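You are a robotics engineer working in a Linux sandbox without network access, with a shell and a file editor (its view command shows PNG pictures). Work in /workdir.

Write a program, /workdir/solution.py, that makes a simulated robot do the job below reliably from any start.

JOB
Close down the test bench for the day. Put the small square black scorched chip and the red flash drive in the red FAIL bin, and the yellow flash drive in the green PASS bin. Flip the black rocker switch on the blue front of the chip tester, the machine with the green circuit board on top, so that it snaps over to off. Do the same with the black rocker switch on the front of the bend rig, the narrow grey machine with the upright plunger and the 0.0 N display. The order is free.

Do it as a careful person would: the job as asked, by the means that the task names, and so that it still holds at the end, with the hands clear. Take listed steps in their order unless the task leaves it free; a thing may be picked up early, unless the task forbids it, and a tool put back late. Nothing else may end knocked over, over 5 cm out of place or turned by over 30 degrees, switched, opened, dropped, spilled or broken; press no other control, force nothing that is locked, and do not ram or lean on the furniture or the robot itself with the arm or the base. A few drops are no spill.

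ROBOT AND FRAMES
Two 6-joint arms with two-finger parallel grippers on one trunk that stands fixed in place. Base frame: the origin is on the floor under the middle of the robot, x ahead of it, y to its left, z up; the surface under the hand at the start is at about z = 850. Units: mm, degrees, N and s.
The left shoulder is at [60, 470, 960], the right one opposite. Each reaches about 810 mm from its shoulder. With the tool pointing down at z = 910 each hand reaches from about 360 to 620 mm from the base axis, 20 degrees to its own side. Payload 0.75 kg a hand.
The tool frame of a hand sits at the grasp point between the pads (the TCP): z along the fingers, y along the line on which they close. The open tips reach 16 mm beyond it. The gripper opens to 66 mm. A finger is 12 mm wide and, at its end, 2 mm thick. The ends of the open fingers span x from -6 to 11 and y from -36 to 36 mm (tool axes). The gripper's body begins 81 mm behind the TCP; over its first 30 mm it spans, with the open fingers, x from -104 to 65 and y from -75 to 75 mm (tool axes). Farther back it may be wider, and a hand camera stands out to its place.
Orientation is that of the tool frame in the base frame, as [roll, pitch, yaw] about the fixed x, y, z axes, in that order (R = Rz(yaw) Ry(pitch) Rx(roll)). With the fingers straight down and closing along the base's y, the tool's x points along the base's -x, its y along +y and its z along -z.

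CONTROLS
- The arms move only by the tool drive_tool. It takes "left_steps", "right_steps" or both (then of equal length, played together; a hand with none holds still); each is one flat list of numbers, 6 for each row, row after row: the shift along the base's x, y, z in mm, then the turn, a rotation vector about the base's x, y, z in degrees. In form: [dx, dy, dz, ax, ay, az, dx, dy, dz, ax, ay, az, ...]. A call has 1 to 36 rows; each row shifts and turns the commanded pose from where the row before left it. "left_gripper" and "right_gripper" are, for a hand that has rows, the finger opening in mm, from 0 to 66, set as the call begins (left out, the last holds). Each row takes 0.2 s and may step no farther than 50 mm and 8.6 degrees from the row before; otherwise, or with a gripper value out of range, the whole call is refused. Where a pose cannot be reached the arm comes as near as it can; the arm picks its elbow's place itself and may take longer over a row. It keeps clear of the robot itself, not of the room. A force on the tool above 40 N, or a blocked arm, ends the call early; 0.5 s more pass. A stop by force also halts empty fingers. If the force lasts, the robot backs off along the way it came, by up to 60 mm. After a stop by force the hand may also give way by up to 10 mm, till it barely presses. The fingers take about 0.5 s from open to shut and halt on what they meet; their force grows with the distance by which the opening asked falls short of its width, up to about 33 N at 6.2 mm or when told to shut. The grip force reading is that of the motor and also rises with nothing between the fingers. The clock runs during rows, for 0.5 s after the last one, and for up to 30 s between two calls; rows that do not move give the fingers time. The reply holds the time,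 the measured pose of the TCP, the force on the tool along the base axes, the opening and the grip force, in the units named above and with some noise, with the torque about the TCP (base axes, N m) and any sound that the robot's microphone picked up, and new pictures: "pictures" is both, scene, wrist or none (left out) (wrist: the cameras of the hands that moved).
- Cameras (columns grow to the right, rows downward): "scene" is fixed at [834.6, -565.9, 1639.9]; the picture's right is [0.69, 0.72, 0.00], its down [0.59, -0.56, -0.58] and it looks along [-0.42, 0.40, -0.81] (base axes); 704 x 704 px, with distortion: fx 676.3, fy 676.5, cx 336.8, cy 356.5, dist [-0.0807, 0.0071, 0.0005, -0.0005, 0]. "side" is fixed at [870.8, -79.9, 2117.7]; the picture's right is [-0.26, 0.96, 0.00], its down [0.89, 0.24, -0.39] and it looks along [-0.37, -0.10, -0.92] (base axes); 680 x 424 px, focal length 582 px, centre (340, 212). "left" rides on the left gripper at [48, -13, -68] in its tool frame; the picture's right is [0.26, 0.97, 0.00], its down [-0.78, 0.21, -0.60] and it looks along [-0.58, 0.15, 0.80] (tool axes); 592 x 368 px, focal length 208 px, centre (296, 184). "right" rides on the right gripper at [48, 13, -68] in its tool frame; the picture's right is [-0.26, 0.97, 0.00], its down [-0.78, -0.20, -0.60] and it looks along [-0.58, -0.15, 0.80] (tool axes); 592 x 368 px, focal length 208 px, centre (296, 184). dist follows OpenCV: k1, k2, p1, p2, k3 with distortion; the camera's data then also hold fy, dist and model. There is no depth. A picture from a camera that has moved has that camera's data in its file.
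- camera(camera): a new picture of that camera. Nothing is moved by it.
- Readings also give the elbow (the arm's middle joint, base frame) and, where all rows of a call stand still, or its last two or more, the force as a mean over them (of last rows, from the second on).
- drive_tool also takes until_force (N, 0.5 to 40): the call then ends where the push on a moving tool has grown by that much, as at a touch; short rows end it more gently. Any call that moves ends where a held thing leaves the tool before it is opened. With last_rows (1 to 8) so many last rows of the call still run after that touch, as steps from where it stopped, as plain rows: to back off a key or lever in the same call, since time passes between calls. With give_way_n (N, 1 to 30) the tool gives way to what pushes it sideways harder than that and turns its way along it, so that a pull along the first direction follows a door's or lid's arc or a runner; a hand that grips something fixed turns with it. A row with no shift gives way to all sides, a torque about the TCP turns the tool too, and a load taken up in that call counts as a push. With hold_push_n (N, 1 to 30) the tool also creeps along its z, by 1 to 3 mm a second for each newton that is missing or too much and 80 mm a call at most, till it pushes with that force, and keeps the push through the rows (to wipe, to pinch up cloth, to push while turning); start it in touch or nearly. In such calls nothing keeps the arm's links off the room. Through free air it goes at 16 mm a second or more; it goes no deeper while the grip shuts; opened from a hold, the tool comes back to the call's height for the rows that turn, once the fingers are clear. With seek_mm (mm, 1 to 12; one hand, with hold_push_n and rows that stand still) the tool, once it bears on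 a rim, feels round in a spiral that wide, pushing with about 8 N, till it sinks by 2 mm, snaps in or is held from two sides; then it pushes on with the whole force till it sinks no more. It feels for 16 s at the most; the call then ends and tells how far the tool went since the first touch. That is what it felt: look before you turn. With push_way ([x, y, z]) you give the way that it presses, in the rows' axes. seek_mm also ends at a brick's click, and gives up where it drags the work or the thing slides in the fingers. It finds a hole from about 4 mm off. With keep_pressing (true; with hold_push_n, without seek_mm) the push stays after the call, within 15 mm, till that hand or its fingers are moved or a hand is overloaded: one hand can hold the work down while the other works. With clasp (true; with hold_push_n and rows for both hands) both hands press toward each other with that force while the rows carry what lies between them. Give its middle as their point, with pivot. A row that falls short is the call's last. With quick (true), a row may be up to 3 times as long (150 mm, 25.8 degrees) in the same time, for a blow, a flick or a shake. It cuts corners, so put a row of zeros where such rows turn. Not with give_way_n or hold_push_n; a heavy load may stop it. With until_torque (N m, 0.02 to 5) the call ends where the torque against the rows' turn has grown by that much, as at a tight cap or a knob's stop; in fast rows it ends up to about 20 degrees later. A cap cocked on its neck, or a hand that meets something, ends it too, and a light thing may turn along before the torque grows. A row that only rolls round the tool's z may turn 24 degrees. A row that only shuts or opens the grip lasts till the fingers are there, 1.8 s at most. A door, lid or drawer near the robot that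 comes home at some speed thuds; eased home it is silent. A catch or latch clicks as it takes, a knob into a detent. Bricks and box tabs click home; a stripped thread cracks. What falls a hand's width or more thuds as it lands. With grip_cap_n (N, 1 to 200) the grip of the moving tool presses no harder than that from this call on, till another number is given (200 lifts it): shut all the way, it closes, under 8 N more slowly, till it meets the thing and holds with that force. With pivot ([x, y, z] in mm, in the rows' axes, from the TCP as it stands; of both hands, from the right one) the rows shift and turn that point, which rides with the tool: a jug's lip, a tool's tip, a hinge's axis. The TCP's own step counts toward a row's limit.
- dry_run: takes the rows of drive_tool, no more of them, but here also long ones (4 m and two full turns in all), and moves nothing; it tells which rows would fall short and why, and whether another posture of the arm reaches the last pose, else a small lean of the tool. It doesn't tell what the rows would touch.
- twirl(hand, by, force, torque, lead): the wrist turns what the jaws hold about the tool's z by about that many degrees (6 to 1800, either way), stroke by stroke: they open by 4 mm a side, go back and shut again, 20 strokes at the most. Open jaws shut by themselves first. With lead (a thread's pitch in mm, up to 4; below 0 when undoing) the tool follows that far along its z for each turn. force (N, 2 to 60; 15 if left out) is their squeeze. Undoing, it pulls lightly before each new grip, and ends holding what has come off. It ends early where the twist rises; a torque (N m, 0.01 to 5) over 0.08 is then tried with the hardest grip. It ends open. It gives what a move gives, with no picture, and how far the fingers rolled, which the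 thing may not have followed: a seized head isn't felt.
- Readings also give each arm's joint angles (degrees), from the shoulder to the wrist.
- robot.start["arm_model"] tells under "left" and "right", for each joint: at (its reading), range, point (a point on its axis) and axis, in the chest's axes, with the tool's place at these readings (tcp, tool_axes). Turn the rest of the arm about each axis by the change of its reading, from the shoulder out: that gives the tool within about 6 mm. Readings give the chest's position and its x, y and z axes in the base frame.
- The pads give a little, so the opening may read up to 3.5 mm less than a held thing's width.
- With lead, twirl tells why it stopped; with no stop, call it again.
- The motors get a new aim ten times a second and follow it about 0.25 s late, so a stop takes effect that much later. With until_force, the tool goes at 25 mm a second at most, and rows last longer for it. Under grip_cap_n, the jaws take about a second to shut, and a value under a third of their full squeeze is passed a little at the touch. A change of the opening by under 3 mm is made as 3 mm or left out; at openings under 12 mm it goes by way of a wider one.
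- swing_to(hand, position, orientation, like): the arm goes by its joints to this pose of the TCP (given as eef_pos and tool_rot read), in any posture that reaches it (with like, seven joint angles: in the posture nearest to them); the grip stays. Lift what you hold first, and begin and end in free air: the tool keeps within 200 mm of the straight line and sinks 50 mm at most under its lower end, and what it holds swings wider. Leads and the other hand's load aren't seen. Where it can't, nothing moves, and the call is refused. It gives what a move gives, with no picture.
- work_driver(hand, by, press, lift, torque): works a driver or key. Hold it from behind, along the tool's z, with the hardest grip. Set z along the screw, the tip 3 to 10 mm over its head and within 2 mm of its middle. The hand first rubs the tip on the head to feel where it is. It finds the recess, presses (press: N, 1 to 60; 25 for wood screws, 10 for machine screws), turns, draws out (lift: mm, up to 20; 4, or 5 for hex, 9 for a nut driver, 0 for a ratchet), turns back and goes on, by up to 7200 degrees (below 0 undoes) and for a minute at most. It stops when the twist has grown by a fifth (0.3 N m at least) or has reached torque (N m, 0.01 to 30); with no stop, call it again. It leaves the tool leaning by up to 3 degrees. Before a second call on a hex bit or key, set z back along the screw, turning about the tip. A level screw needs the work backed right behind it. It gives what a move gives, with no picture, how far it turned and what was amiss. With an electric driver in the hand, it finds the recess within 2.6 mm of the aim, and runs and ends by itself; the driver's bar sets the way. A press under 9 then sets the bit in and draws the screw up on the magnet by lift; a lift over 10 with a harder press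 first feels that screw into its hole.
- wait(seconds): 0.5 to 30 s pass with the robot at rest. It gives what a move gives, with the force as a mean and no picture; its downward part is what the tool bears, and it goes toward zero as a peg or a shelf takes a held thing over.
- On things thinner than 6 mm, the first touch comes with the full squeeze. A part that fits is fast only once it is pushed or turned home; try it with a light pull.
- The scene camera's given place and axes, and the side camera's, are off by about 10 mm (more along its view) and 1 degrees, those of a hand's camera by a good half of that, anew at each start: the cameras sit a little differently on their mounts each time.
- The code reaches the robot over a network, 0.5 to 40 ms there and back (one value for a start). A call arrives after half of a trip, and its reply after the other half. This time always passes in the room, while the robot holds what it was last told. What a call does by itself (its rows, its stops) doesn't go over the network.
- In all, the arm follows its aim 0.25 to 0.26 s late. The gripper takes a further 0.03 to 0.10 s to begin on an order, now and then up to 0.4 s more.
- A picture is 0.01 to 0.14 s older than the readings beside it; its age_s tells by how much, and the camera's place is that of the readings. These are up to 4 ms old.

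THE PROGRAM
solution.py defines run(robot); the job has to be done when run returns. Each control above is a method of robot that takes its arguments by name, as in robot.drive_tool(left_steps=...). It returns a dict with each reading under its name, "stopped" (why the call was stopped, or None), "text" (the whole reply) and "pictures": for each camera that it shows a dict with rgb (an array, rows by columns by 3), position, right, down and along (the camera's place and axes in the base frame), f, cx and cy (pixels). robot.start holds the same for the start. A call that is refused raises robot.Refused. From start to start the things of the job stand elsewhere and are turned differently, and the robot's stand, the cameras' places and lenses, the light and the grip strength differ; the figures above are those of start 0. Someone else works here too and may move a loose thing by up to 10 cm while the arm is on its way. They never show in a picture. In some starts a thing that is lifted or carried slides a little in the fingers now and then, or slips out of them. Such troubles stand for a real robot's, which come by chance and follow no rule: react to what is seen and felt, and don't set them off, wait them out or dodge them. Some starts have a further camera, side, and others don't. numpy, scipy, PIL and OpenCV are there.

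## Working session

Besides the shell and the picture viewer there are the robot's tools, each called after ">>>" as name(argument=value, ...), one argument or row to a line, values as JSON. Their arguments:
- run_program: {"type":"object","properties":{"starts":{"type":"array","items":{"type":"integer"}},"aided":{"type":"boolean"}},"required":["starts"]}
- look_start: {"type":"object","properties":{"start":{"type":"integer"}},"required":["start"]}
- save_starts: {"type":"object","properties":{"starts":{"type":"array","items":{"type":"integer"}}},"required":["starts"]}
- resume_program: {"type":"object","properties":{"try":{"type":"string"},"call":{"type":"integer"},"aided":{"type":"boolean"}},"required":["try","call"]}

Start 0 reads:
clock: 0.0
left_eef_pos: [288.5, -29.7, 1008.7]
left_tool_rot: [179.2, -0.3, 179.9]
left_wrist_force: [1.3, -2.4, 1.7]
left_wrist_torque: [0.28, 0.12, -0.02]
left_grip_width: 66.0
left_finger_force: 0.1
left_joint angles: [65.4, 53.3, 0.0, 13.7, 0.0, 113.8, 65.3]
left_elbow: [174.9, 219.0, 1091.1]
right_eef_pos: [386.0, -437.8, 1080.3]
right_tool_rot: [180.0, -0.7, 180.0]
right_wrist_force: [0.6, -0.1, 1.0]
right_wrist_torque: [0.0, -0.02, -0.01]
right_grip_width: 66.0
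right_finger_force: 0.1
right_joint angles: [5.6, -5.5, 0.0, 92.5, 0.0, 93.8, 5.5]
right_elbow: [89.9, -467.0, 1264.0]
chest position: [-0.1, 0.0, 960.0]
chest axes: [[1.0, 0.0, 0.0], [0.0, 1.0, 0.0], [0.0, 0.0, 1.0]]
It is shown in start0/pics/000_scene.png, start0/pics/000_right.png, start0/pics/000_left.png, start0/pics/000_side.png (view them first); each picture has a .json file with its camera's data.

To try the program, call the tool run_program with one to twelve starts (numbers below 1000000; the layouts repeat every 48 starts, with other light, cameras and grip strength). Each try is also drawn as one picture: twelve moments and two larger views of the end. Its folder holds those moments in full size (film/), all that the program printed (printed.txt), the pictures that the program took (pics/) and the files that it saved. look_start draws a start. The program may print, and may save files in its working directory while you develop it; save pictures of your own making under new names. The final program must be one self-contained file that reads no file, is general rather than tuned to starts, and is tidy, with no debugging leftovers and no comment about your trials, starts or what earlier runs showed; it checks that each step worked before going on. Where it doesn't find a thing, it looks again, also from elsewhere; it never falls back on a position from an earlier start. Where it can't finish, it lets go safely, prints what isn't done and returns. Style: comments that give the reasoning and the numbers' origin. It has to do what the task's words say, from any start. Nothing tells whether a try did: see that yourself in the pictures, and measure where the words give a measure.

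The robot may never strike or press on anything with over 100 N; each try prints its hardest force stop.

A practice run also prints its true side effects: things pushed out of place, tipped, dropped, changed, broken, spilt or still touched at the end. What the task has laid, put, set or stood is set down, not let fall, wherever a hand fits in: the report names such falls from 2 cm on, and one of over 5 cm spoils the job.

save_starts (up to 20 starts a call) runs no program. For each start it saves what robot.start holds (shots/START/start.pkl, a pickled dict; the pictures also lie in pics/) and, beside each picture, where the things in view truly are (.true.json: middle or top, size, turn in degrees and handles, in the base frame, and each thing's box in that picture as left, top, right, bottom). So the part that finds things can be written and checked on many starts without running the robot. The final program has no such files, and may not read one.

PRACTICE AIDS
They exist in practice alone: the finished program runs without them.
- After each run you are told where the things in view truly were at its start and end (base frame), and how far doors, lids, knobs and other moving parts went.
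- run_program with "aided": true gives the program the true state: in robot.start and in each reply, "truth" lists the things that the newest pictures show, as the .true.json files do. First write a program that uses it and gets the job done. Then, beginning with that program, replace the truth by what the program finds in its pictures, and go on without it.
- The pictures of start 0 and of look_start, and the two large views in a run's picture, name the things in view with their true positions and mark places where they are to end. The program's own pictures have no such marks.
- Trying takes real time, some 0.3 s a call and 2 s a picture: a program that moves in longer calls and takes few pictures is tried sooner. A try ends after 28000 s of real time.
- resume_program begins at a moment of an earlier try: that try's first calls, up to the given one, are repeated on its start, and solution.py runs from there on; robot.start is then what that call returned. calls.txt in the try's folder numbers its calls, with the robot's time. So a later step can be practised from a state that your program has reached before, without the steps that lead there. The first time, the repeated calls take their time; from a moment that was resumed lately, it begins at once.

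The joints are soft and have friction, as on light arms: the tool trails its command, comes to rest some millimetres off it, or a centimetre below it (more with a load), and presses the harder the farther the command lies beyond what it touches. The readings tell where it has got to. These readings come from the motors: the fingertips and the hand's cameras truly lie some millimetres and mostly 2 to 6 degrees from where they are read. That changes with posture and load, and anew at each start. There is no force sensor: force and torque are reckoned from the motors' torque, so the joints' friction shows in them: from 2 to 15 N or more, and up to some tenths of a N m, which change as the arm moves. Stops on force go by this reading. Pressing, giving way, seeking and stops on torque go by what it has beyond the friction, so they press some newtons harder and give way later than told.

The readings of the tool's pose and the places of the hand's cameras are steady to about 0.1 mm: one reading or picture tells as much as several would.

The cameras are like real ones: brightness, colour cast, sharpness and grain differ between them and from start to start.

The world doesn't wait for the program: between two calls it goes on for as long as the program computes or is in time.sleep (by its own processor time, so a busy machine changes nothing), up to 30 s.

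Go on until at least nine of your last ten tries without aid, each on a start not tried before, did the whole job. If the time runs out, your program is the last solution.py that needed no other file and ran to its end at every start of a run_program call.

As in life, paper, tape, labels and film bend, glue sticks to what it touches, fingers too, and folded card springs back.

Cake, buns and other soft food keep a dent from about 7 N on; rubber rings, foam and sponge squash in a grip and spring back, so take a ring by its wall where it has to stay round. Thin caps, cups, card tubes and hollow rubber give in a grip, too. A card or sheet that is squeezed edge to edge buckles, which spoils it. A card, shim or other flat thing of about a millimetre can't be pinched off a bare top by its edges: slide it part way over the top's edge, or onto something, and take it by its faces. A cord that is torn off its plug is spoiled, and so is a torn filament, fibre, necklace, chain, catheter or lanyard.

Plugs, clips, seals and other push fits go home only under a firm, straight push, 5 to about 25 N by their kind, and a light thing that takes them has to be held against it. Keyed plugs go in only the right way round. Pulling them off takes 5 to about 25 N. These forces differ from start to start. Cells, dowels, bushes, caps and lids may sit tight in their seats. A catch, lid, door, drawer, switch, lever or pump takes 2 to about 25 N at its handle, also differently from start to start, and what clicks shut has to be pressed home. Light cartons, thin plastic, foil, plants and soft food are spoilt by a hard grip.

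```bash
cd /workdir; ls -laR . | head -50; for f in start0/pics/*.json; do echo $f; cat $f; echo; done; nproc; free -g; python3 -V; pip list 2>/dev/null
```

```text
.:
total 16
drwxr-xr-x  4 agent agent 4096 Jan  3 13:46 .
drwxr-xr-x 22 root  root  4096 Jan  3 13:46 ..
drwxr-xr-x  2 agent agent 4096 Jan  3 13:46 pics
drwxr-xr-x  3 agent agent 4096 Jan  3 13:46 start0

./pics:
total 8
drwxr-xr-x 2 agent agent 4096 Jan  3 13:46 .
drwxr-xr-x 4 agent agent 4096 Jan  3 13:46 ..

./start0:
total 12
drwxr-xr-x 3 agent agent 4096 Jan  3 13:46 .
drwxr-xr-x 4 agent agent 4096 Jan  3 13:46 ..
drwxr-xr-x 2 agent agent 4096 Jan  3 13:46 pics

./start0/pics:
total 1776
drwxr-xr-x 2 agent agent   4096 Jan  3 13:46 .
drwxr-xr-x 3 agent agent   4096 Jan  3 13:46 ..
-rw-r--r-- 1 agent agent    195 Jan  1  1970 000_left.json
-rw-r--r-- 1 agent agent 311527 Jan  1  1970 000_left.png
-rw-r--r-- 1 agent agent    198 Jan  1  1970 000_right.json
-rw-r--r-- 1 agent agent 291032 Jan  1  1970 000_right.png
-rw-r--r-- 1 agent agent    271 Jan  1  1970 000_scene.json
-rw-r--r-- 1 agent agent 757691 Jan  1  1970 000_scene.png
-rw-r--r-- 1 agent agent    194 Jan  1  1970 000_side.json
-rw-r--r-- 1 agent agent 423695 Jan  1  1970 000_side.png
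start0/pics/000_left.json
{"position": [242.1, -43.9, 1077.0], "right": [-0.2535, 0.9673, 0.0139], "down": [0.7789, 0.1956, 0.5958], "along": [0.5735, 0.1619, -0.803], "f": 208.4, "cx": 296.0, "cy": 184.0, "age_s": 0.025}
start0/pics/000_right.json
{"position": [339.5, -425.0, 1149.2], "right": [0.2561, 0.9667, -0.0034], "down": [0.7826, -0.2052, 0.5878], "along": [0.5675, -0.1532, -0.809], "f": 208.4, "cx": 296.0, "cy": 184.0, "age_s": 0.021}
start0/pics/000_scene.json
{"position": [834.6, -565.9, 1639.9], "right": [0.6908, 0.723, 0.0], "down": [0.589, -0.5628, -0.58], "along": [-0.4193, 0.4007, -0.8146], "f": 676.3, "cx": 336.8, "cy": 356.5, "fy": 676.5, "dist": [-0.0807, 0.0071, 0.0005, -0.0005, 0], "model": "radial", "age_s": 0.047}
start0/pics/000_side.json
{"position": [870.8, -79.9, 2117.7], "right": [-0.2639, 0.9645, 0.0], "down": [0.89, 0.2435, -0.3854], "along": [-0.3717, -0.1017, -0.9227], "f": 582.5, "cx": 340.0, "cy": 212.0, "age_s": 0.026}
2
               total        used        free      shared  buff/cache   available
Mem:               3           0           3           0           0           3
Swap:              0           0           0
Python 3.13.15
```

View /workdir/start0/pics/000_scene.png

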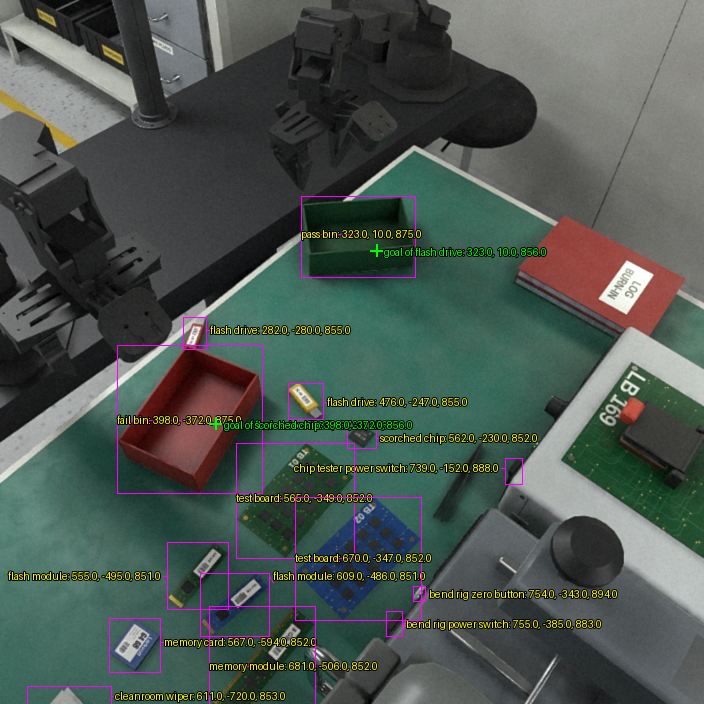

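View /workdir/start0/pics/000_right.png

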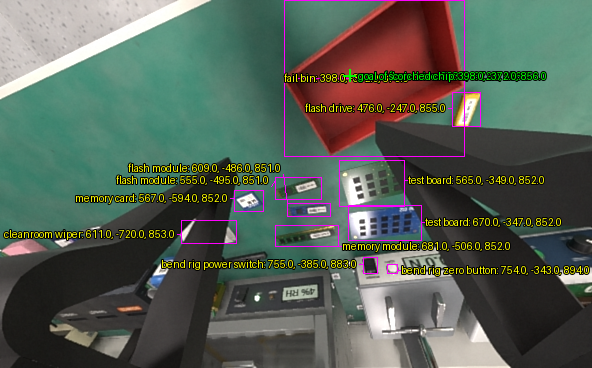

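View /workdir/start0/pics/000_left.png

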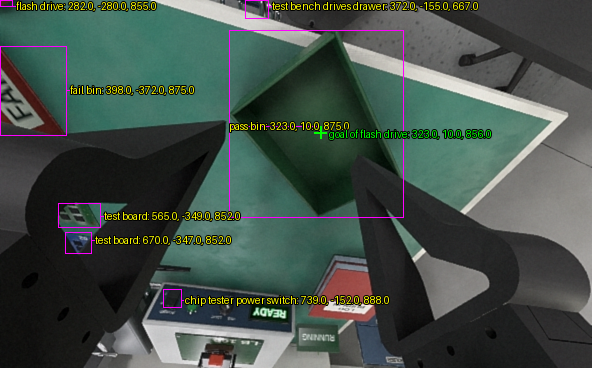

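View /workdir/start0/pics/000_side.png

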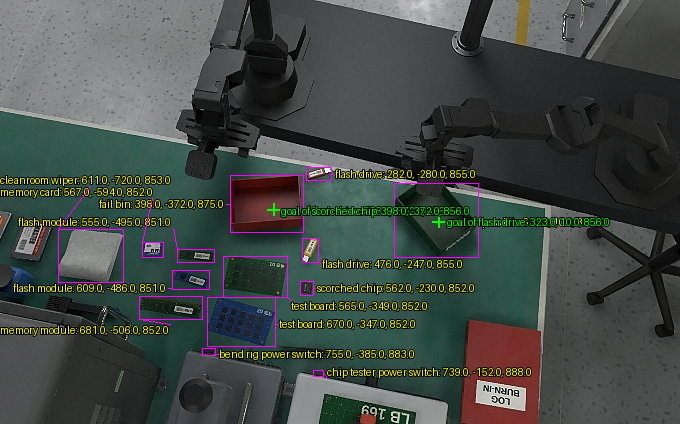

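>>> save_starts(
  starts=[0,1,2,3,4,5,6,7,8,9,10,11,12,13,14,15,16,17,18,19],
)

```text
shots/0: start.pkl, pics/000_scene.true.json, pics/000_right.true.json, pics/000_left.true.json, pics/000_side.true.json
shots/1: start.pkl, pics/000_scene.true.json, pics/000_right.true.json, pics/000_left.true.json, pics/000_side.true.json
shots/2: start.pkl, pics/000_scene.true.json, pics/000_right.true.json, pics/000_left.true.json, pics/000_side.true.json
shots/3: start.pkl, pics/000_scene.true.json, pics/000_right.true.json, pics/000_left.true.json, pics/000_side.true.json
shots/4: start.pkl, pics/000_scene.true.json, pics/000_right.true.json, pics/000_left.true.json, pics/000_side.true.json
shots/5: start.pkl, pics/000_scene.true.json, pics/000_right.true.json, pics/000_left.true.json, pics/000_side.true.json
shots/6: start.pkl, pics/000_scene.true.json, pics/000_right.true.json, pics/000_left.true.json, pics/000_side.true.json
shots/7: start.pkl, pics/000_scene.true.json, pics/000_right.true.json, pics/000_left.true.json, pics/000_side.true.json
shots/8: start.pkl, pics/000_scene.true.json, pics/000_right.true.json, pics/000_left.true.json, pics/000_side.true.json
shots/9: start.pkl, pics/000_scene.true.json, pics/000_right.true.json, pics/000_left.true.json, pics/000_side.true.json
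shots/10: start.pkl, pics/000_scene.true.json, pics/000_right.true.json, pics/000_left.true.json, pics/000_side.true.json
shots/11: start.pkl, pics/000_scene.true.json, pics/000_right.true.json, pics/000_left.true.json, pics/000_side.true.json
shots/12: start.pkl, pics/000_scene.true.json, pics/000_right.true.json, pics/000_left.true.json, pics/000_side.true.json
shots/13: start.pkl, pics/000_scene.true.json, pics/000_right.true.json, pics/000_left.true.json, pics/000_side.true.json
shots/14: start.pkl, pics/000_scene.true.json, pics/000_right.true.json, pics/000_left.true.json, pics/000_side.true.json
shots/15: start.pkl, pics/000_scene.true.json, pics/000_right.true.json, pics/000_left.true.json, pics/000_side.true.json
shots/16: start.pkl, pics/000_scene.true.json, pics/000_right.true.json, pics/000_left.true.json, pics/000_side.true.json
shots/17: start.pkl, pics/000_scene.true.json, pics/000_right.true.json, pics/000_left.true.json, pics/000_side.true.json
shots/18: start.pkl, pics/000_scene.true.json, pics/000_right.true.json, pics/000_left.true.json, pics/000_side.true.json
shots/19: start.pkl, pics/000_scene.true.json, pics/000_right.true.json, pics/000_left.true.json, pics/000_side.true.json
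```

```bash
cd /workdir; ls shots shots/0 shots/0/pics; python3 -c "
import numpy, scipy, cv2, PIL; print(numpy.__version__, scipy.__version__, cv2.__version__, PIL.__version__)"; python3 -m pip list 2>/dev/null; ls $(python3 -c "import site;print(site.getsitepackages()[0])"); which gcc g++ cc
```

```text
shots:
0
1
10
11
12
13
14
15
16
17
18
19
2
3
4
5
6
7
8
9

shots/0:
pics
start.pkl

shots/0/pics:
000_left.json
000_left.png
000_left.true.json
000_right.json
000_right.png
000_right.true.json
000_scene.json
000_scene.png
000_scene.true.json
000_side.json
000_side.png
000_side.true.json
2.3.5 1.16.1 4.12.0 12.3.0
OpenGL
PIL
__pycache__
absl
absl_py-2.2.2.dist-info
etils
etils-1.12.0.dist-info
fsspec
fsspec-2024.12.0.dist-info
glfw
glfw-2.10.0.dist-info
importlib_resources
importlib_resources-6.4.4.dist-info
mujoco
mujoco-3.10.0.dist-info
mujoco.libs
numpy
numpy-2.3.5.dist-info
numpy.libs
pillow-12.3.0.dist-info
pillow.libs
pyopengl-3.1.10.dist-info
scipy
scipy-1.16.1.dist-info
scipy.libs
typing_extensions-4.15.0.dist-info
typing_extensions.py
zipp
zipp-3.21.0.dist-infowhich: no gcc in (/usr/local/sbin:/usr/local/bin:/usr/sbin:/usr/bin:/sbin:/bin)
which: no g++ in (/usr/local/sbin:/usr/local/bin:/usr/sbin:/usr/bin:/sbin:/bin)
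which: no cc in (/usr/local/sbin:/usr/local/bin:/usr/sbin:/usr/bin:/sbin:/bin)
```

```bash
cd /workdir; cat shots/0/pics/000_scene.true.json; echo; cat shots/0/pics/000_left.true.json; python3 -c "
import pickle
d=pickle.load(open('shots/0/start.pkl','rb'))
for k,v in d.items():
    if k=='pictures':
        for c,p in v.items(): print(c,{a:(b.shape if a=='rgb' else b) for a,b in p.items()})
    else: print(k,':',v)
"
```

```text
{"time_s": 0.0, "things": [{"name": "chip tester power switch", "centre": [739.0, -152.0, 888.0], "handles": [[739.0, -152.0, 876.0]], "moves": "turns", "axis": [0.07, -1.0, 0.0], "pivot": [740.0, -152.0, 888.0], "now": 7.0, "shut_open": [-7.0, 7.0], "box": [505, 458, 522, 484]}, {"name": "bend rig power switch", "centre": [755.0, -385.0, 883.0], "handles": [[755.0, -385.0, 871.0]], "moves": "turns", "axis": [0.07, -1.0, 0.0], "pivot": [756.0, -384.0, 883.0], "now": 7.0, "shut_open": [-7.0, 7.0], "box": [386, 611, 402, 636]}, {"name": "flash drive", "centre": [282.0, -280.0, 855.0], "size": [58.0, 19.0, 10.0], "yaw": 124.0, "tilt": 0, "foot_top_z": [850.0, 859.0], "box": [183, 317, 206, 349]}, {"name": "fail bin", "centre": [398.0, -372.0, 875.0], "size": [110.0, 160.0, 50.0], "yaw": -160.0, "tilt": 0, "foot_top_z": [850.0, 900.0], "box": [117, 345, 262, 493]}, {"name": "flash drive", "centre": [476.0, -247.0, 855.0], "size": [58.0, 19.0, 10.0], "yaw": -8.0, "tilt": 0, "foot_top_z": [850.0, 859.0], "box": [288, 383, 323, 419]}, {"name": "pass bin", "centre": [323.0, 10.0, 875.0], "size": [110.0, 160.0, 50.0], "yaw": 142.0, "tilt": 0, "foot_top_z": [850.0, 900.0], "box": [301, 196, 415, 277]}, {"name": "scorched chip", "centre": [562.0, -230.0, 852.0], "size": [27.0, 27.0, 3.0], "yaw": -172.0, "tilt": 0, "foot_top_z": [850.0, 853.0], "box": [347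, 423, 376, 448]}, {"name": "flash module", "centre": [555.0, -495.0, 851.0], "size": [80.0, 22.0, 3.0], "yaw": -81.0, "tilt": 0, "foot_top_z": [850.0, 853.0], "box": [167, 542, 228, 609]}, {"name": "test board", "centre": [565.0, -349.0, 852.0], "size": [132.0, 77.0, 4.0], "yaw": -83.0, "tilt": 0, "foot_top_z": [850.0, 853.0], "box": [236, 443, 354, 558]}, {"name": "flash module", "centre": [609.0, -486.0, 851.0], "size": [80.0, 22.0, 3.0], "yaw": -92.0, "tilt": 0, "foot_top_z": [850.0, 853.0], "box": [200, 573, 269, 636]}, {"name": "memory card", "centre": [567.0, -594.0, 852.0], "size": [43.0, 36.0, 4.0], "yaw": -76.0, "tilt": 0, "foot_top_z": [850.0, 853.0], "box": [109, 618, 160, 672]}, {"name": "test bench drives drawer", "centre": [372.0, -155.0, 667.0], "handles": [[227.0, -165.0, 649.0]], "moves": "slides", "axis": [-1.0, -0.07, 0.0], "now": 0.0, "shut_open": [0.0, 380.0]}, {"name": "test board", "centre": [670.0, -347.0, 852.0], "size": [132.0, 77.0, 4.0], "yaw": -90.0, "tilt": 0, "foot_top_z": [850.0, 853.0], "box": [295, 497, 421, 620]}, {"name": "memory module", "centre": [681.0, -506.0, 852.0], "size": [133.0, 31.0, 3.0], "yaw": -84.0, "tilt": 0, "foot_top_z": [850.0, 853.0], "box": [209, 606, 315, 726]}, {"name": "bend rig zero button", "centre": [754.0, -343.0, 894.0], "handles": [[751.0, -343.0, 894.0]], "moves": "slides", "axis": [1.0, 0.07, 0.0], "now": -0.0, "shut_open": [0.0, 2.0], "box": [413, 586, 425, 601]}, {"name": "cleanroom wiper", "centre": [611.0, -720.0, 853.0], "corners": [[679.0, -774.0, 850.0], [666.0, -661.0, 852.0], [551.0, -673.0, 851.0], [567.0, -787.0, 851.0]], "top_z": 869.0, "own_corners": [[551.0, -673.0, 851.0], [550.0, -679.0, 851.0], [555.0, -680.0, 852.0], [561.0, -676.0, 854.0]], "lies_open": 0.3, "box": [27, 686, 111, 733]}]}
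{"time_s": 0.0, "things": [{"name": "chip tester power switch", "centre": [739.0, -152.0, 888.0], "handles": [[739.0, -152.0, 876.0]], "moves": "turns", "axis": [0.07, -1.0, 0.0], "pivot": [740.0, -152.0, 888.0], "now": 7.0, "shut_open": [-7.0, 7.0], "box": [163, 289, 181, 307]}, {"name": "bend rig power switch", "centre": [755.0, -385.0, 883.0], "handles": [[755.0, -385.0, 871.0]], "moves": "turns", "axis": [0.07, -1.0, 0.0], "pivot": [756.0, -384.0, 883.0], "now": 7.0, "shut_open": [-7.0, 7.0]}, {"name": "flash drive", "centre": [282.0, -280.0, 855.0], "size": [58.0, 19.0, 10.0], "yaw": 124.0, "tilt": 0, "foot_top_z": [850.0, 859.0], "box": [0, 0, 12, 6]}, {"name": "fail bin", "centre": [398.0, -372.0, 875.0], "size": [110.0, 160.0, 50.0], "yaw": -160.0, "tilt": 0, "foot_top_z": [850.0, 900.0], "box": [0, 46, 66, 135]}, {"name": "flash drive", "centre": [476.0, -247.0, 855.0], "size": [58.0, 19.0, 10.0], "yaw": -8.0, "tilt": 0, "foot_top_z": [850.0, 859.0]}, {"name": "pass bin", "centre": [323.0, 10.0, 875.0], "size": [110.0, 160.0, 50.0], "yaw": 142.0, "tilt": 0, "foot_top_z": [850.0, 900.0], "box": [229, 30, 403, 217]}, {"name": "scorched chip", "centre": [562.0, -230.0, 852.0], "size": [27.0, 27.0, 3.0], "yaw": -172.0, "tilt": 0, "foot_top_z": [850.0, 853.0]}, {"name": "flash module", "centre": [555.0, -495.0, 851.0], "size": [80.0, 22.0, 3.0], "yaw": -81.0, "tilt": 0, "foot_top_z": [850.0, 853.0]}, {"name": "test board", "centre": [565.0, -349.0, 852.0], "size": [132.0, 77.0, 4.0], "yaw": -83.0, "tilt": 0, "foot_top_z": [850.0, 853.0], "box": [58, 203, 100, 227]}, {"name": "flash module", "centre": [609.0, -486.0, 851.0], "size": [80.0, 22.0, 3.0], "yaw": -92.0, "tilt": 0, "foot_top_z": [850.0, 853.0]}, {"name": "memory card", "centre": [567.0, -594.0, 852.0], "size":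 [43.0, 36.0, 4.0], "yaw": -76.0, "tilt": 0, "foot_top_z": [850.0, 853.0]}, {"name": "test bench drives drawer", "centre": [372.0, -155.0, 667.0], "handles": [[227.0, -165.0, 649.0]], "moves": "slides", "axis": [-1.0, -0.07, 0.0], "now": 0.0, "shut_open": [0.0, 380.0], "box": [245, 0, 268, 18]}, {"name": "test board", "centre": [670.0, -347.0, 852.0], "size": [132.0, 77.0, 4.0], "yaw": -90.0, "tilt": 0, "foot_top_z": [850.0, 853.0], "box": [65, 232, 91, 253]}, {"name": "memory module", "centre": [681.0, -506.0, 852.0], "size": [133.0, 31.0, 3.0], "yaw": -84.0, "tilt": 0, "foot_top_z": [850.0, 853.0]}, {"name": "bend rig zero button", "centre": [754.0, -343.0, 894.0], "handles": [[751.0, -343.0, 894.0]], "moves": "slides", "axis": [1.0, 0.07, 0.0], "now": -0.0, "shut_open": [0.0, 2.0]}, {"name": "cleanroom wiper", "centre": [611.0, -720.0, 853.0], "corners": [[679.0, -774.0, 850.0], [666.0, -661.0, 852.0], [551.0, -673.0, 851.0], [567.0, -787.0, 851.0]], "top_z": 869.0, "own_corners": [[551.0, -673.0, 851.0], [550.0, -679.0, 851.0], [555.0, -680.0, 852.0], [561.0, -676.0, 854.0]], "lies_open": 0.3}]}stopped : None
text : clock: 0.0
left_eef_pos: [288.5, -29.7, 1008.7]
left_tool_rot: [179.2, -0.3, 179.9]
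left_wrist_force: [1.3, -2.4, 1.7]
left_wrist_torque: [0.28, 0.12, -0.02]
left_grip_width: 66.0
left_finger_force: 0.1
left_joint angles: [65.4, 53.3, 0.0, 13.7, 0.0, 113.8, 65.3]
left_elbow: [174.9, 219.0, 1091.1]
right_eef_pos: [386.0, -437.8, 1080.3]
right_tool_rot: [180.0, -0.7, 180.0]
right_wrist_force: [0.6, -0.1, 1.0]
right_wrist_torque: [0.0, -0.02, -0.01]
right_grip_width: 66.0
right_finger_force: 0.1
right_joint angles: [5.6, -5.5, 0.0, 92.5, 0.0, 93.8, 5.5]
right_elbow: [89.9, -467.0, 1264.0]
chest position: [-0.1, 0.0, 960.0]
chest axes: [[1.0, 0.0, 0.0], [0.0, 1.0, 0.0], [0.0, 0.0, 1.0]]
clock : 0.0
left_eef_pos : [288.5, -29.7, 1008.7]
left_tool_rot : [179.2, -0.3, 179.9]
left_wrist_force : [1.3, -2.4, 1.7]
left_wrist_torque : [0.28, 0.12, -0.02]
left_grip_width : 66.0
left_finger_force : 0.1
left_joint angles : [65.4, 53.3, 0.0, 13.7, 0.0, 113.8, 65.3]
left_elbow : [174.9, 219.0, 1091.1]
right_eef_pos : [386.0, -437.8, 1080.3]
right_tool_rot : [180.0, -0.7, 180.0]
right_wrist_force : [0.6, -0.1, 1.0]
right_wrist_torque : [0.0, -0.02, -0.01]
right_grip_width : 66.0
right_finger_force : 0.1
right_joint angles : [5.6, -5.5, 0.0, 92.5, 0.0, 93.8, 5.5]
right_elbow : [89.9, -467.0, 1264.0]
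chest position : [-0.1, 0.0, 960.0]
chest axes : [[1.0, 0.0, 0.0], [0.0, 1.0, 0.0], [0.0, 0.0, 1.0]]
scene {'position': array([ 834.6, -565.9, 1639.9]), 'right': array([0.6908, 0.723 , 0.    ]), 'down': array([ 0.589 , -0.5628, -0.58  ]), 'along': array([-0.4193,  0.4007, -0.8146]), 'f': 676.3, 'cx': 336.8, 'cy': 356.5, 'fy': 676.5, 'dist': array([-0.0807,  0.0071,  0.0005, -0.0005,  0.    ]), 'model': 'radial', 'age_s': 0.047, 'rgb': (704, 704, 3)}
right {'position': array([ 339.5, -425. , 1149.2]), 'right': array([ 0.2561,  0.9667, -0.0034]), 'down': array([ 0.7826, -0.2052,  0.5878]), 'along': array([ 0.5675, -0.1532, -0.809 ]), 'f': 208.4, 'cx': 296.0, 'cy': 184.0, 'age_s': 0.021, 'rgb': (368, 592, 3)}
left {'position': array([ 242.1,  -43.9, 1077. ]), 'right': array([-0.2535,  0.9673,  0.0139]), 'down': array([0.7789, 0.1956, 0.5958]), 'along': array([ 0.5735,  0.1619, -0.803 ]), 'f': 208.4, 'cx': 296.0, 'cy': 184.0, 'age_s': 0.025, 'rgb': (368, 592, 3)}
side {'position': array([ 870.8,  -79.9, 2117.7]), 'right': array([-0.2639,  0.9645,  0.    ]), 'down': array([ 0.89  ,  0.2435, -0.3854]), 'along': array([-0.3717, -0.1017, -0.9227]), 'f': 582.5, 'cx': 340.0, 'cy': 212.0, 'age_s': 0.026, 'rgb': (424, 680, 3)}
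arm_model : {'left': {'at': [65.43, 53.34, 0.0, 13.7, 0.01, 113.81, 65.3], 'range': [[-175.0, 175.0], [-104.0, 70.0], [0.0, 0.0], [2.0, 178.0], [-175.0, 175.0], [-105.0, 126.0], [-175.0, 175.0]], 'point': [[60.0, 470.0, -48.1], [60.0, 470.0, 0.0], [60.0, 470.0, 0.0], [174.8, 218.8, 131.4], [251.4, 51.3, 209.4], [289.7, -32.4, 248.4], [289.0, -31.0, 143.7]], 'axis': [[0.0, 0.0, -1.0], [0.9095, 0.4158, 0.0], [0.0, 0.0, 0.0], [0.9095, 0.4158, 0.0], [-0.3828, 0.8373, -0.3902], [0.9095, 0.4157, -0.0002], [0.0063, -0.0132, 0.9999]], 'slides': [False, False, False, False, False, False, False], 'tcp': [288.5, -29.8, 48.7], 'tool_axes': [[-1.0, 0.0016, 0.0055], [0.0016, 0.9999, 0.0132], [-0.0055, 0.0132, -0.9999]]}, 'right': {'at': [5.62, -5.48, 0.0, 92.49, 0.05, 93.76, 5.53], 'range': [[-175.0, 175.0], [-104.0, 70.0], [0.0, 0.0], [2.0, 178.0], [-175.0, 175.0], [-105.0, 126.0], [-175.0, 175.0]], 'point': [[60.0, -470.0, -48.0], [60.0, -470.0, 0.0], [60.0, -470.0, 0.0], [90.5, -467.0, 304.3], [289.2, -447.4, 314.8], [388.6, -437.6, 320.0], [387.2, -437.7, 215.3]], 'axis': [[0.0, 0.0, 1.0], [-0.098, 0.9952, 0.0], [0.0, 0.0, 0.0], [-0.098, 0.9952, 0.0], [0.9938, 0.0978, 0.0523], [-0.098, 0.9952, 0.0008], [-0.0134, -0.0005, -0.9999]], 'slides': [False, False, False, False, False, False, False], 'tcp': [386.0, -437.8, 120.3], 'tool_axes': [[-0.9999, -0.0008, 0.0126], [-0.0008, 1.0, -0.0005], [-0.0126, -0.0005, -0.9999]]}}
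```

>>> save_starts(
  starts=[20,21,22,23,24,25,26,27,28,29,30,31,32,33,34,35,36,37,38,39],
)

```text
shots/20: start.pkl, pics/000_scene.true.json, pics/000_right.true.json, pics/000_left.true.json, pics/000_side.true.json
shots/21: start.pkl, pics/000_scene.true.json, pics/000_right.true.json, pics/000_left.true.json, pics/000_side.true.json
shots/22: start.pkl, pics/000_scene.true.json, pics/000_right.true.json, pics/000_left.true.json, pics/000_side.true.json
shots/23: start.pkl, pics/000_scene.true.json, pics/000_right.true.json, pics/000_left.true.json, pics/000_side.true.json
shots/24: start.pkl, pics/000_scene.true.json, pics/000_right.true.json, pics/000_left.true.json, pics/000_side.true.json
shots/25: start.pkl, pics/000_scene.true.json, pics/000_right.true.json, pics/000_left.true.json, pics/000_side.true.json
shots/26: start.pkl, pics/000_scene.true.json, pics/000_right.true.json, pics/000_left.true.json, pics/000_side.true.json
shots/27: start.pkl, pics/000_scene.true.json, pics/000_right.true.json, pics/000_left.true.json, pics/000_side.true.json
shots/28: start.pkl, pics/000_scene.true.json, pics/000_right.true.json, pics/000_left.true.json, pics/000_side.true.json
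shots/29: start.pkl, pics/000_scene.true.json, pics/000_right.true.json, pics/000_left.true.json, pics/000_side.true.json
shots/30: start.pkl, pics/000_scene.true.json, pics/000_right.true.json, pics/000_left.true.json, pics/000_side.true.json
shots/31: start.pkl, pics/000_scene.true.json, pics/000_right.true.json, pics/000_left.true.json, pics/000_side.true.json
shots/32: start.pkl, pics/000_scene.true.json, pics/000_right.true.json, pics/000_left.true.json, pics/000_side.true.json
shots/33: start.pkl, pics/000_scene.true.json, pics/000_right.true.json, pics/000_left.true.json, pics/000_side.true.json
shots/34: start.pkl, pics/000_scene.true.json, pics/000_right.true.json, pics/000_left.true.json, pics/000_side.true.json
shots/35: start.pkl, pics/000_scene.true.json, pics/000_right.true.json, pics/000_left.true.json, pics/000_side.true.json
shots/36: start.pkl, pics/000_scene.true.json, pics/000_right.true.json, pics/000_left.true.json, pics/000_side.true.json
shots/37: start.pkl, pics/000_scene.true.json, pics/000_right.true.json, pics/000_left.true.json, pics/000_side.true.json
shots/38: start.pkl, pics/000_scene.true.json, pics/000_right.true.json, pics/000_left.true.json, pics/000_side.true.json
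shots/39: start.pkl, pics/000_scene.true.json, pics/000_right.true.json, pics/000_left.true.json, pics/000_side.true.json
```

```bash
cd /workdir; mkdir -p dev v; cat > dev/mont.py <<'E'
import sys, cv2, numpy as np
def mont(ims, cols, out, scale=1, labels=None):
    ims=[cv2.imread(i) if isinstance(i,str) else i for i in ims]
    ims=[cv2.resize(i,None,fx=scale,fy=scale,interpolation=cv2.INTER_AREA if scale<1 else cv2.INTER_CUBIC) if scale!=1 else i.copy() for i in ims]
    h=max(i.shape[0] for i in ims); w=max(i.shape[1] for i in ims)
    rows=(len(ims)+cols-1)//cols
    M=np.zeros((rows*h,cols*w,3),np.uint8)
    for k,i in enumerate(ims):
        if i.ndim==2: i=cv2.cvtColor(i,cv2.COLOR_GRAY2BGR)
        if labels: cv2.putText(i,str(labels[k]),(4,16),cv2.FONT_HERSHEY_SIMPLEX,0.55,(0,255,255),2)
        M[k//cols*h:k//cols*h+i.shape[0],k%cols*w:k%cols*w+i.shape[1]]=i
    cv2.imwrite(out,M)
E
cd dev; python3 -c "
from mont import *
for a in (0,12):
    mont([f'../shots/{i}/pics/000_scene.png' for i in range(a,a+12)],4,f'../v/scenes{a}.png',0.7,list(range(a,a+12)))
"
python3 - <<'E'
import json,pickle,glob
for s in range(40):
    d=pickle.load(open(f'../shots/{s}/start.pkl','rb'))
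    T=json.load(open(f'../shots/{s}/pics/000_scene.true.json'))['things']
    o=[]
    for t in T:
        if any(k in t['name'] for k in ('switch','flash drive','bin','scorched')):
            o.append(t['name'].replace('power switch','').replace('flash drive','fd').replace('scorched ','')[:6]+str([int(x) for x in t['centre'][:3 if 'switch' in t['name'] else 2]]).replace(' ','')+(str(int(t['yaw'])) if 'yaw' in t else 'a%.2f,%.2f'%tuple(t['axis'][:2])))
    print(s,' '.join(sorted(o)))
E
```

```text
0 bend r[755,-385,883]a0.07,-1.00 chip t[739,-152,888]a0.07,-1.00 chip[562,-230]-172 fail b[398,-372]-160 fd[282,-280]124 fd[476,-247]-8 pass b[323,10]142
1 bend r[739,-493,883]a-0.10,-0.99 chip t[762,-261,888]a-0.10,-0.99 chip[632,-308]-142 fail b[407,-503]75 fd[412,-354]143 fd[511,-323]108 pass b[467,-77]-123
2 bend r[730,178,883]a0.04,-1.00 chip t[720,411,888]a0.04,-1.00 chip[585,349]-90 drive [692,-679,885]a0.04,-1.00 fail b[342,79]14 fd[327,285]85 fd[477,291]0 pass b[422,631]-24
3 bend r[689,-116,883]a-0.01,-1.00 chip t[691,117,888]a-0.01,-1.00 chip[534,64]98 fail b[308,-233]79 fd[284,103]110 fd[436,50]-139 pass b[281,220]98
4 bend r[710,-103,883]a-0.04,-1.00 chip t[719,130,888]a-0.04,-1.00 chip[537,70]-104 fail b[310,-82]131 fd[353,138]-58 fd[445,62]115 pass b[411,338]77
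5 bend r[719,-106,883]a0.03,-1.00 chip t[712,127,888]a0.03,-1.00 chip[552,48]-127 fail b[378,-4]-86 fd[449,129]-6 fd[585,112]102 pass b[495,293]4
6 bend r[786,-314,883]a0.07,-1.00 chip t[768,-81,888]a0.07,-1.00 chip[588,-179]132 fail b[395,-338]74 fd[365,-166]-130 fd[544,-192]73 pass b[396,49]-114
7 bend r[775,-401,883]a0.10,-0.99 chip t[751,-170,888]a0.10,-0.99 chip[579,-244]-36 fail b[442,-484]109 fd[361,-251]-108 fd[429,-348]106 pass b[414,60]160
8 bend r[725,-374,883]a-0.01,-1.00 chip t[727,-141,888]a-0.01,-1.00 chip[583,-226]142 fail b[359,-426]63 fd[361,-141]78 fd[505,-217]-71 pass b[518,1]-172
9 bend r[737,139,883]a-0.03,-1.00 chip t[745,372,888]a-0.03,-1.00 chip[528,292]-51 drive [633,-712,885]a-0.03,-1.00 fail b[382,125]26 fd[435,302]-2 fd[508,387]-166 pass b[420,544]-123
10 bend r[735,130,883]a-0.05,-1.00 chip t[746,363,888]a-0.05,-1.00 chip[590,313]10 fail b[420,109]147 fd[352,249]151 fd[587,402]-71 pass b[457,448]-111
11 bend r[746,-421,883]a0.09,-1.00 chip t[726,-189,888]a0.09,-1.00 chip[601,-281]-159 fail b[456,-438]15 fd[442,-208]110 fd[449,-289]136 pass b[482,-62]-63
12 bend r[787,-454,883]a0.11,-0.99 chip t[761,-222,888]a0.11,-0.99 chip[571,-293]-116 fail b[443,-476]-71 fd[399,-294]11 fd[513,-302]86 pass b[359,-31]109
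13 bend r[731,173,883]a0.04,-1.00 chip t[722,406,888]a0.04,-1.00 chip[587,333]-134 drive [692,-685,885]a0.04,-1.00 fail b[391,27]74 fd[361,252]-162 fd[546,390]144 pass b[344,607]-82
14 bend r[727,235,883]a0.09,-1.00 chip t[705,467,888]a0.09,-1.00 chip[515,393]120 fail b[381,117]6 fd[331,301]4 fd[444,311]147 pass b[265,611]-67
15 bend r[764,-391,883]a0.10,-0.99 chip t[740,-159,888]a0.10,-0.99 chip[617,-241]99 fail b[405,-475]-99 fd[444,-228]11 fd[523,-255]68 pass b[542,-114]-67
16 bend r[737,-386,883]a-0.10,-0.99 chip t[761,-154,888]a-0.10,-0.99 chip[604,-219]-29 fail b[368,-339]-122 fd[357,-200]-83 fd[613,-164]17 pass b[423,-18]134
17 bend r[721,-379,883]a0.04,-1.00 chip t[711,-146,888]a0.04,-1.00 chip[585,-219]100 fail b[344,-436]-80 fd[292,-126]27 fd[506,-153]-152 pass b[311,-6]-77
18 bend r[708,-485,883]a-0.07,-1.00 chip t[723,-253,888]a-0.07,-1.00 chip[558,-321]-30 fail b[334,-558]73 fd[254,-354]8 fd[460,-293]179 pass b[318,-112]-77
19 bend r[776,-381,883]a0.11,-0.99 chip t[750,-150,888]a0.11,-0.99 chip[594,-254]-108 fail b[353,-413]172 fd[367,-232]-84 fd[538,-170]35 pass b[474,-20]-156
20 bend r[766,254,883]a0.10,-1.00 chip t[743,486,888]a0.10,-1.00 chip[541,385]-117 fail b[436,125]156 fd[407,367]-130 fd[476,406]-158 pass b[403,712]67
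21 bend r[708,-434,883]a-0.09,-1.00 chip t[728,-202,888]a-0.09,-1.00 chip[573,-258]-38 fail b[340,-518]115 fd[315,-263]134 fd[524,-230]-159 pass b[518,21]-107
22 bend r[720,-115,883]a-0.04,-1.00 chip t[728,118,888]a-0.04,-1.00 chip[585,42]115 fail b[423,-85]163 fd[327,96]44 fd[351,205]109 pass b[547,179]-76
23 bend r[790,-542,883]a-0.08,-1.00 chip t[809,-310,888]a-0.08,-1.00 chip[657,-373]48 fail b[484,-596]-170 fd[362,-386]56 fd[507,-346]-123 pass b[422,-141]44
24 bend r[721,-322,883]a-0.09,-1.00 chip t[742,-90,888]a-0.09,-1.00 chip[606,-127]-176 fail b[410,-360]-101 fd[343,-102]135 fd[539,-57]-16 pass b[476,85]64
25 bend r[722,195,883]a0.07,-1.00 chip t[706,427,888]a0.07,-1.00 chip[554,350]-137 fail b[350,90]-152 fd[301,375]-162 fd[337,236]149 pass b[343,611]-144
26 bend r[732,220,883]a0.10,-0.99 chip t[708,452,888]a0.10,-0.99 chip[593,379]148 fail b[456,147]-8 fd[357,291]147 fd[454,312]82 pass b[437,505]-112
27 bend r[703,-493,883]a-0.05,-1.00 chip t[715,-260,888]a-0.05,-1.00 chip[497,-326]92 fail b[341,-511]60 fd[472,-250]-172 fd[555,-284]-119 pass b[480,-84]176
28 bend r[716,-416,883]a-0.10,-0.99 chip t[740,-184,888]a-0.10,-0.99 chip[563,-245]64 fail b[384,-518]-29 fd[393,-152]100 fd[496,-215]-96 pass b[573,3]15
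29 bend r[724,218,883]a0.09,-1.00 chip t[702,451,888]a0.09,-1.00 chip[521,369]-109 fail b[392,242]-1 fd[247,470]145 fd[426,429]36 pass b[459,576]136
30 bend r[735,-317,883]a-0.08,-1.00 chip t[753,-84,888]a-0.08,-1.00 chip[569,-152]-157 fail b[324,-227]-87 fd[390,-46]131 fd[542,-80]-151 pass b[534,81]-115
31 bend r[719,-100,883]a-0.06,-1.00 chip t[732,133,888]a-0.06,-1.00 chip[554,79]18 fail b[278,-131]-176 fd[311,96]149 fd[527,153]-42 pass b[396,320]150
32 bend r[709,-383,883]a-0.07,-1.00 chip t[726,-150,888]a-0.07,-1.00 chip[573,-218]-99 fail b[419,-276]86 fd[329,-40]-176 fd[491,-149]91 pass b[321,94]-99
33 bend r[759,-417,883]a-0.12,-0.99 chip t[788,-185,888]a-0.12,-0.99 chip[573,-234]-60 fail b[353,-491]102 fd[301,-240]82 fd[589,-166]-121 pass b[390,106]-16
34 bend r[719,-386,883]a-0.02,-1.00 chip t[724,-153,888]a-0.02,-1.00 chip[560,-228]-42 fail b[428,-432]-174 fd[306,-130]166 fd[380,-171]-135 pass b[327,30]-115
35 bend r[754,187,883]a0.09,-1.00 chip t[731,419,888]a0.09,-1.00 chip[587,336]-9 fail b[418,99]-65 fd[408,304]75 fd[474,241]158 pass b[327,458]148
36 bend r[730,195,883]a0.09,-1.00 chip t[709,427,888]a0.09,-1.00 chip[565,327]59 fail b[370,104]-130 fd[469,269]82 fd[487,368]163 pass b[448,524]-27
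37 bend r[756,-382,883]a0.08,-1.00 chip t[738,-150,888]a0.08,-1.00 chip[582,-245]-54 fail b[365,-466]-75 fd[364,-296]136 fd[428,-163]143 pass b[343,17]-62
38 bend r[705,-149,883]a0.00,-1.00 chip t[704,84,888]a0.00,-1.00 chip[499,28]82 fail b[318,-240]-148 fd[315,109]106 fd[437,156]20 pass b[317,307]32
39 bend r[765,246,883]a0.09,-1.00 chip t[744,478,888]a0.09,-1.00 chip[579,413]159 fail b[403,96]-55 fd[464,502]-75 fd[507,343]-100 pass b[362,686]-119
```

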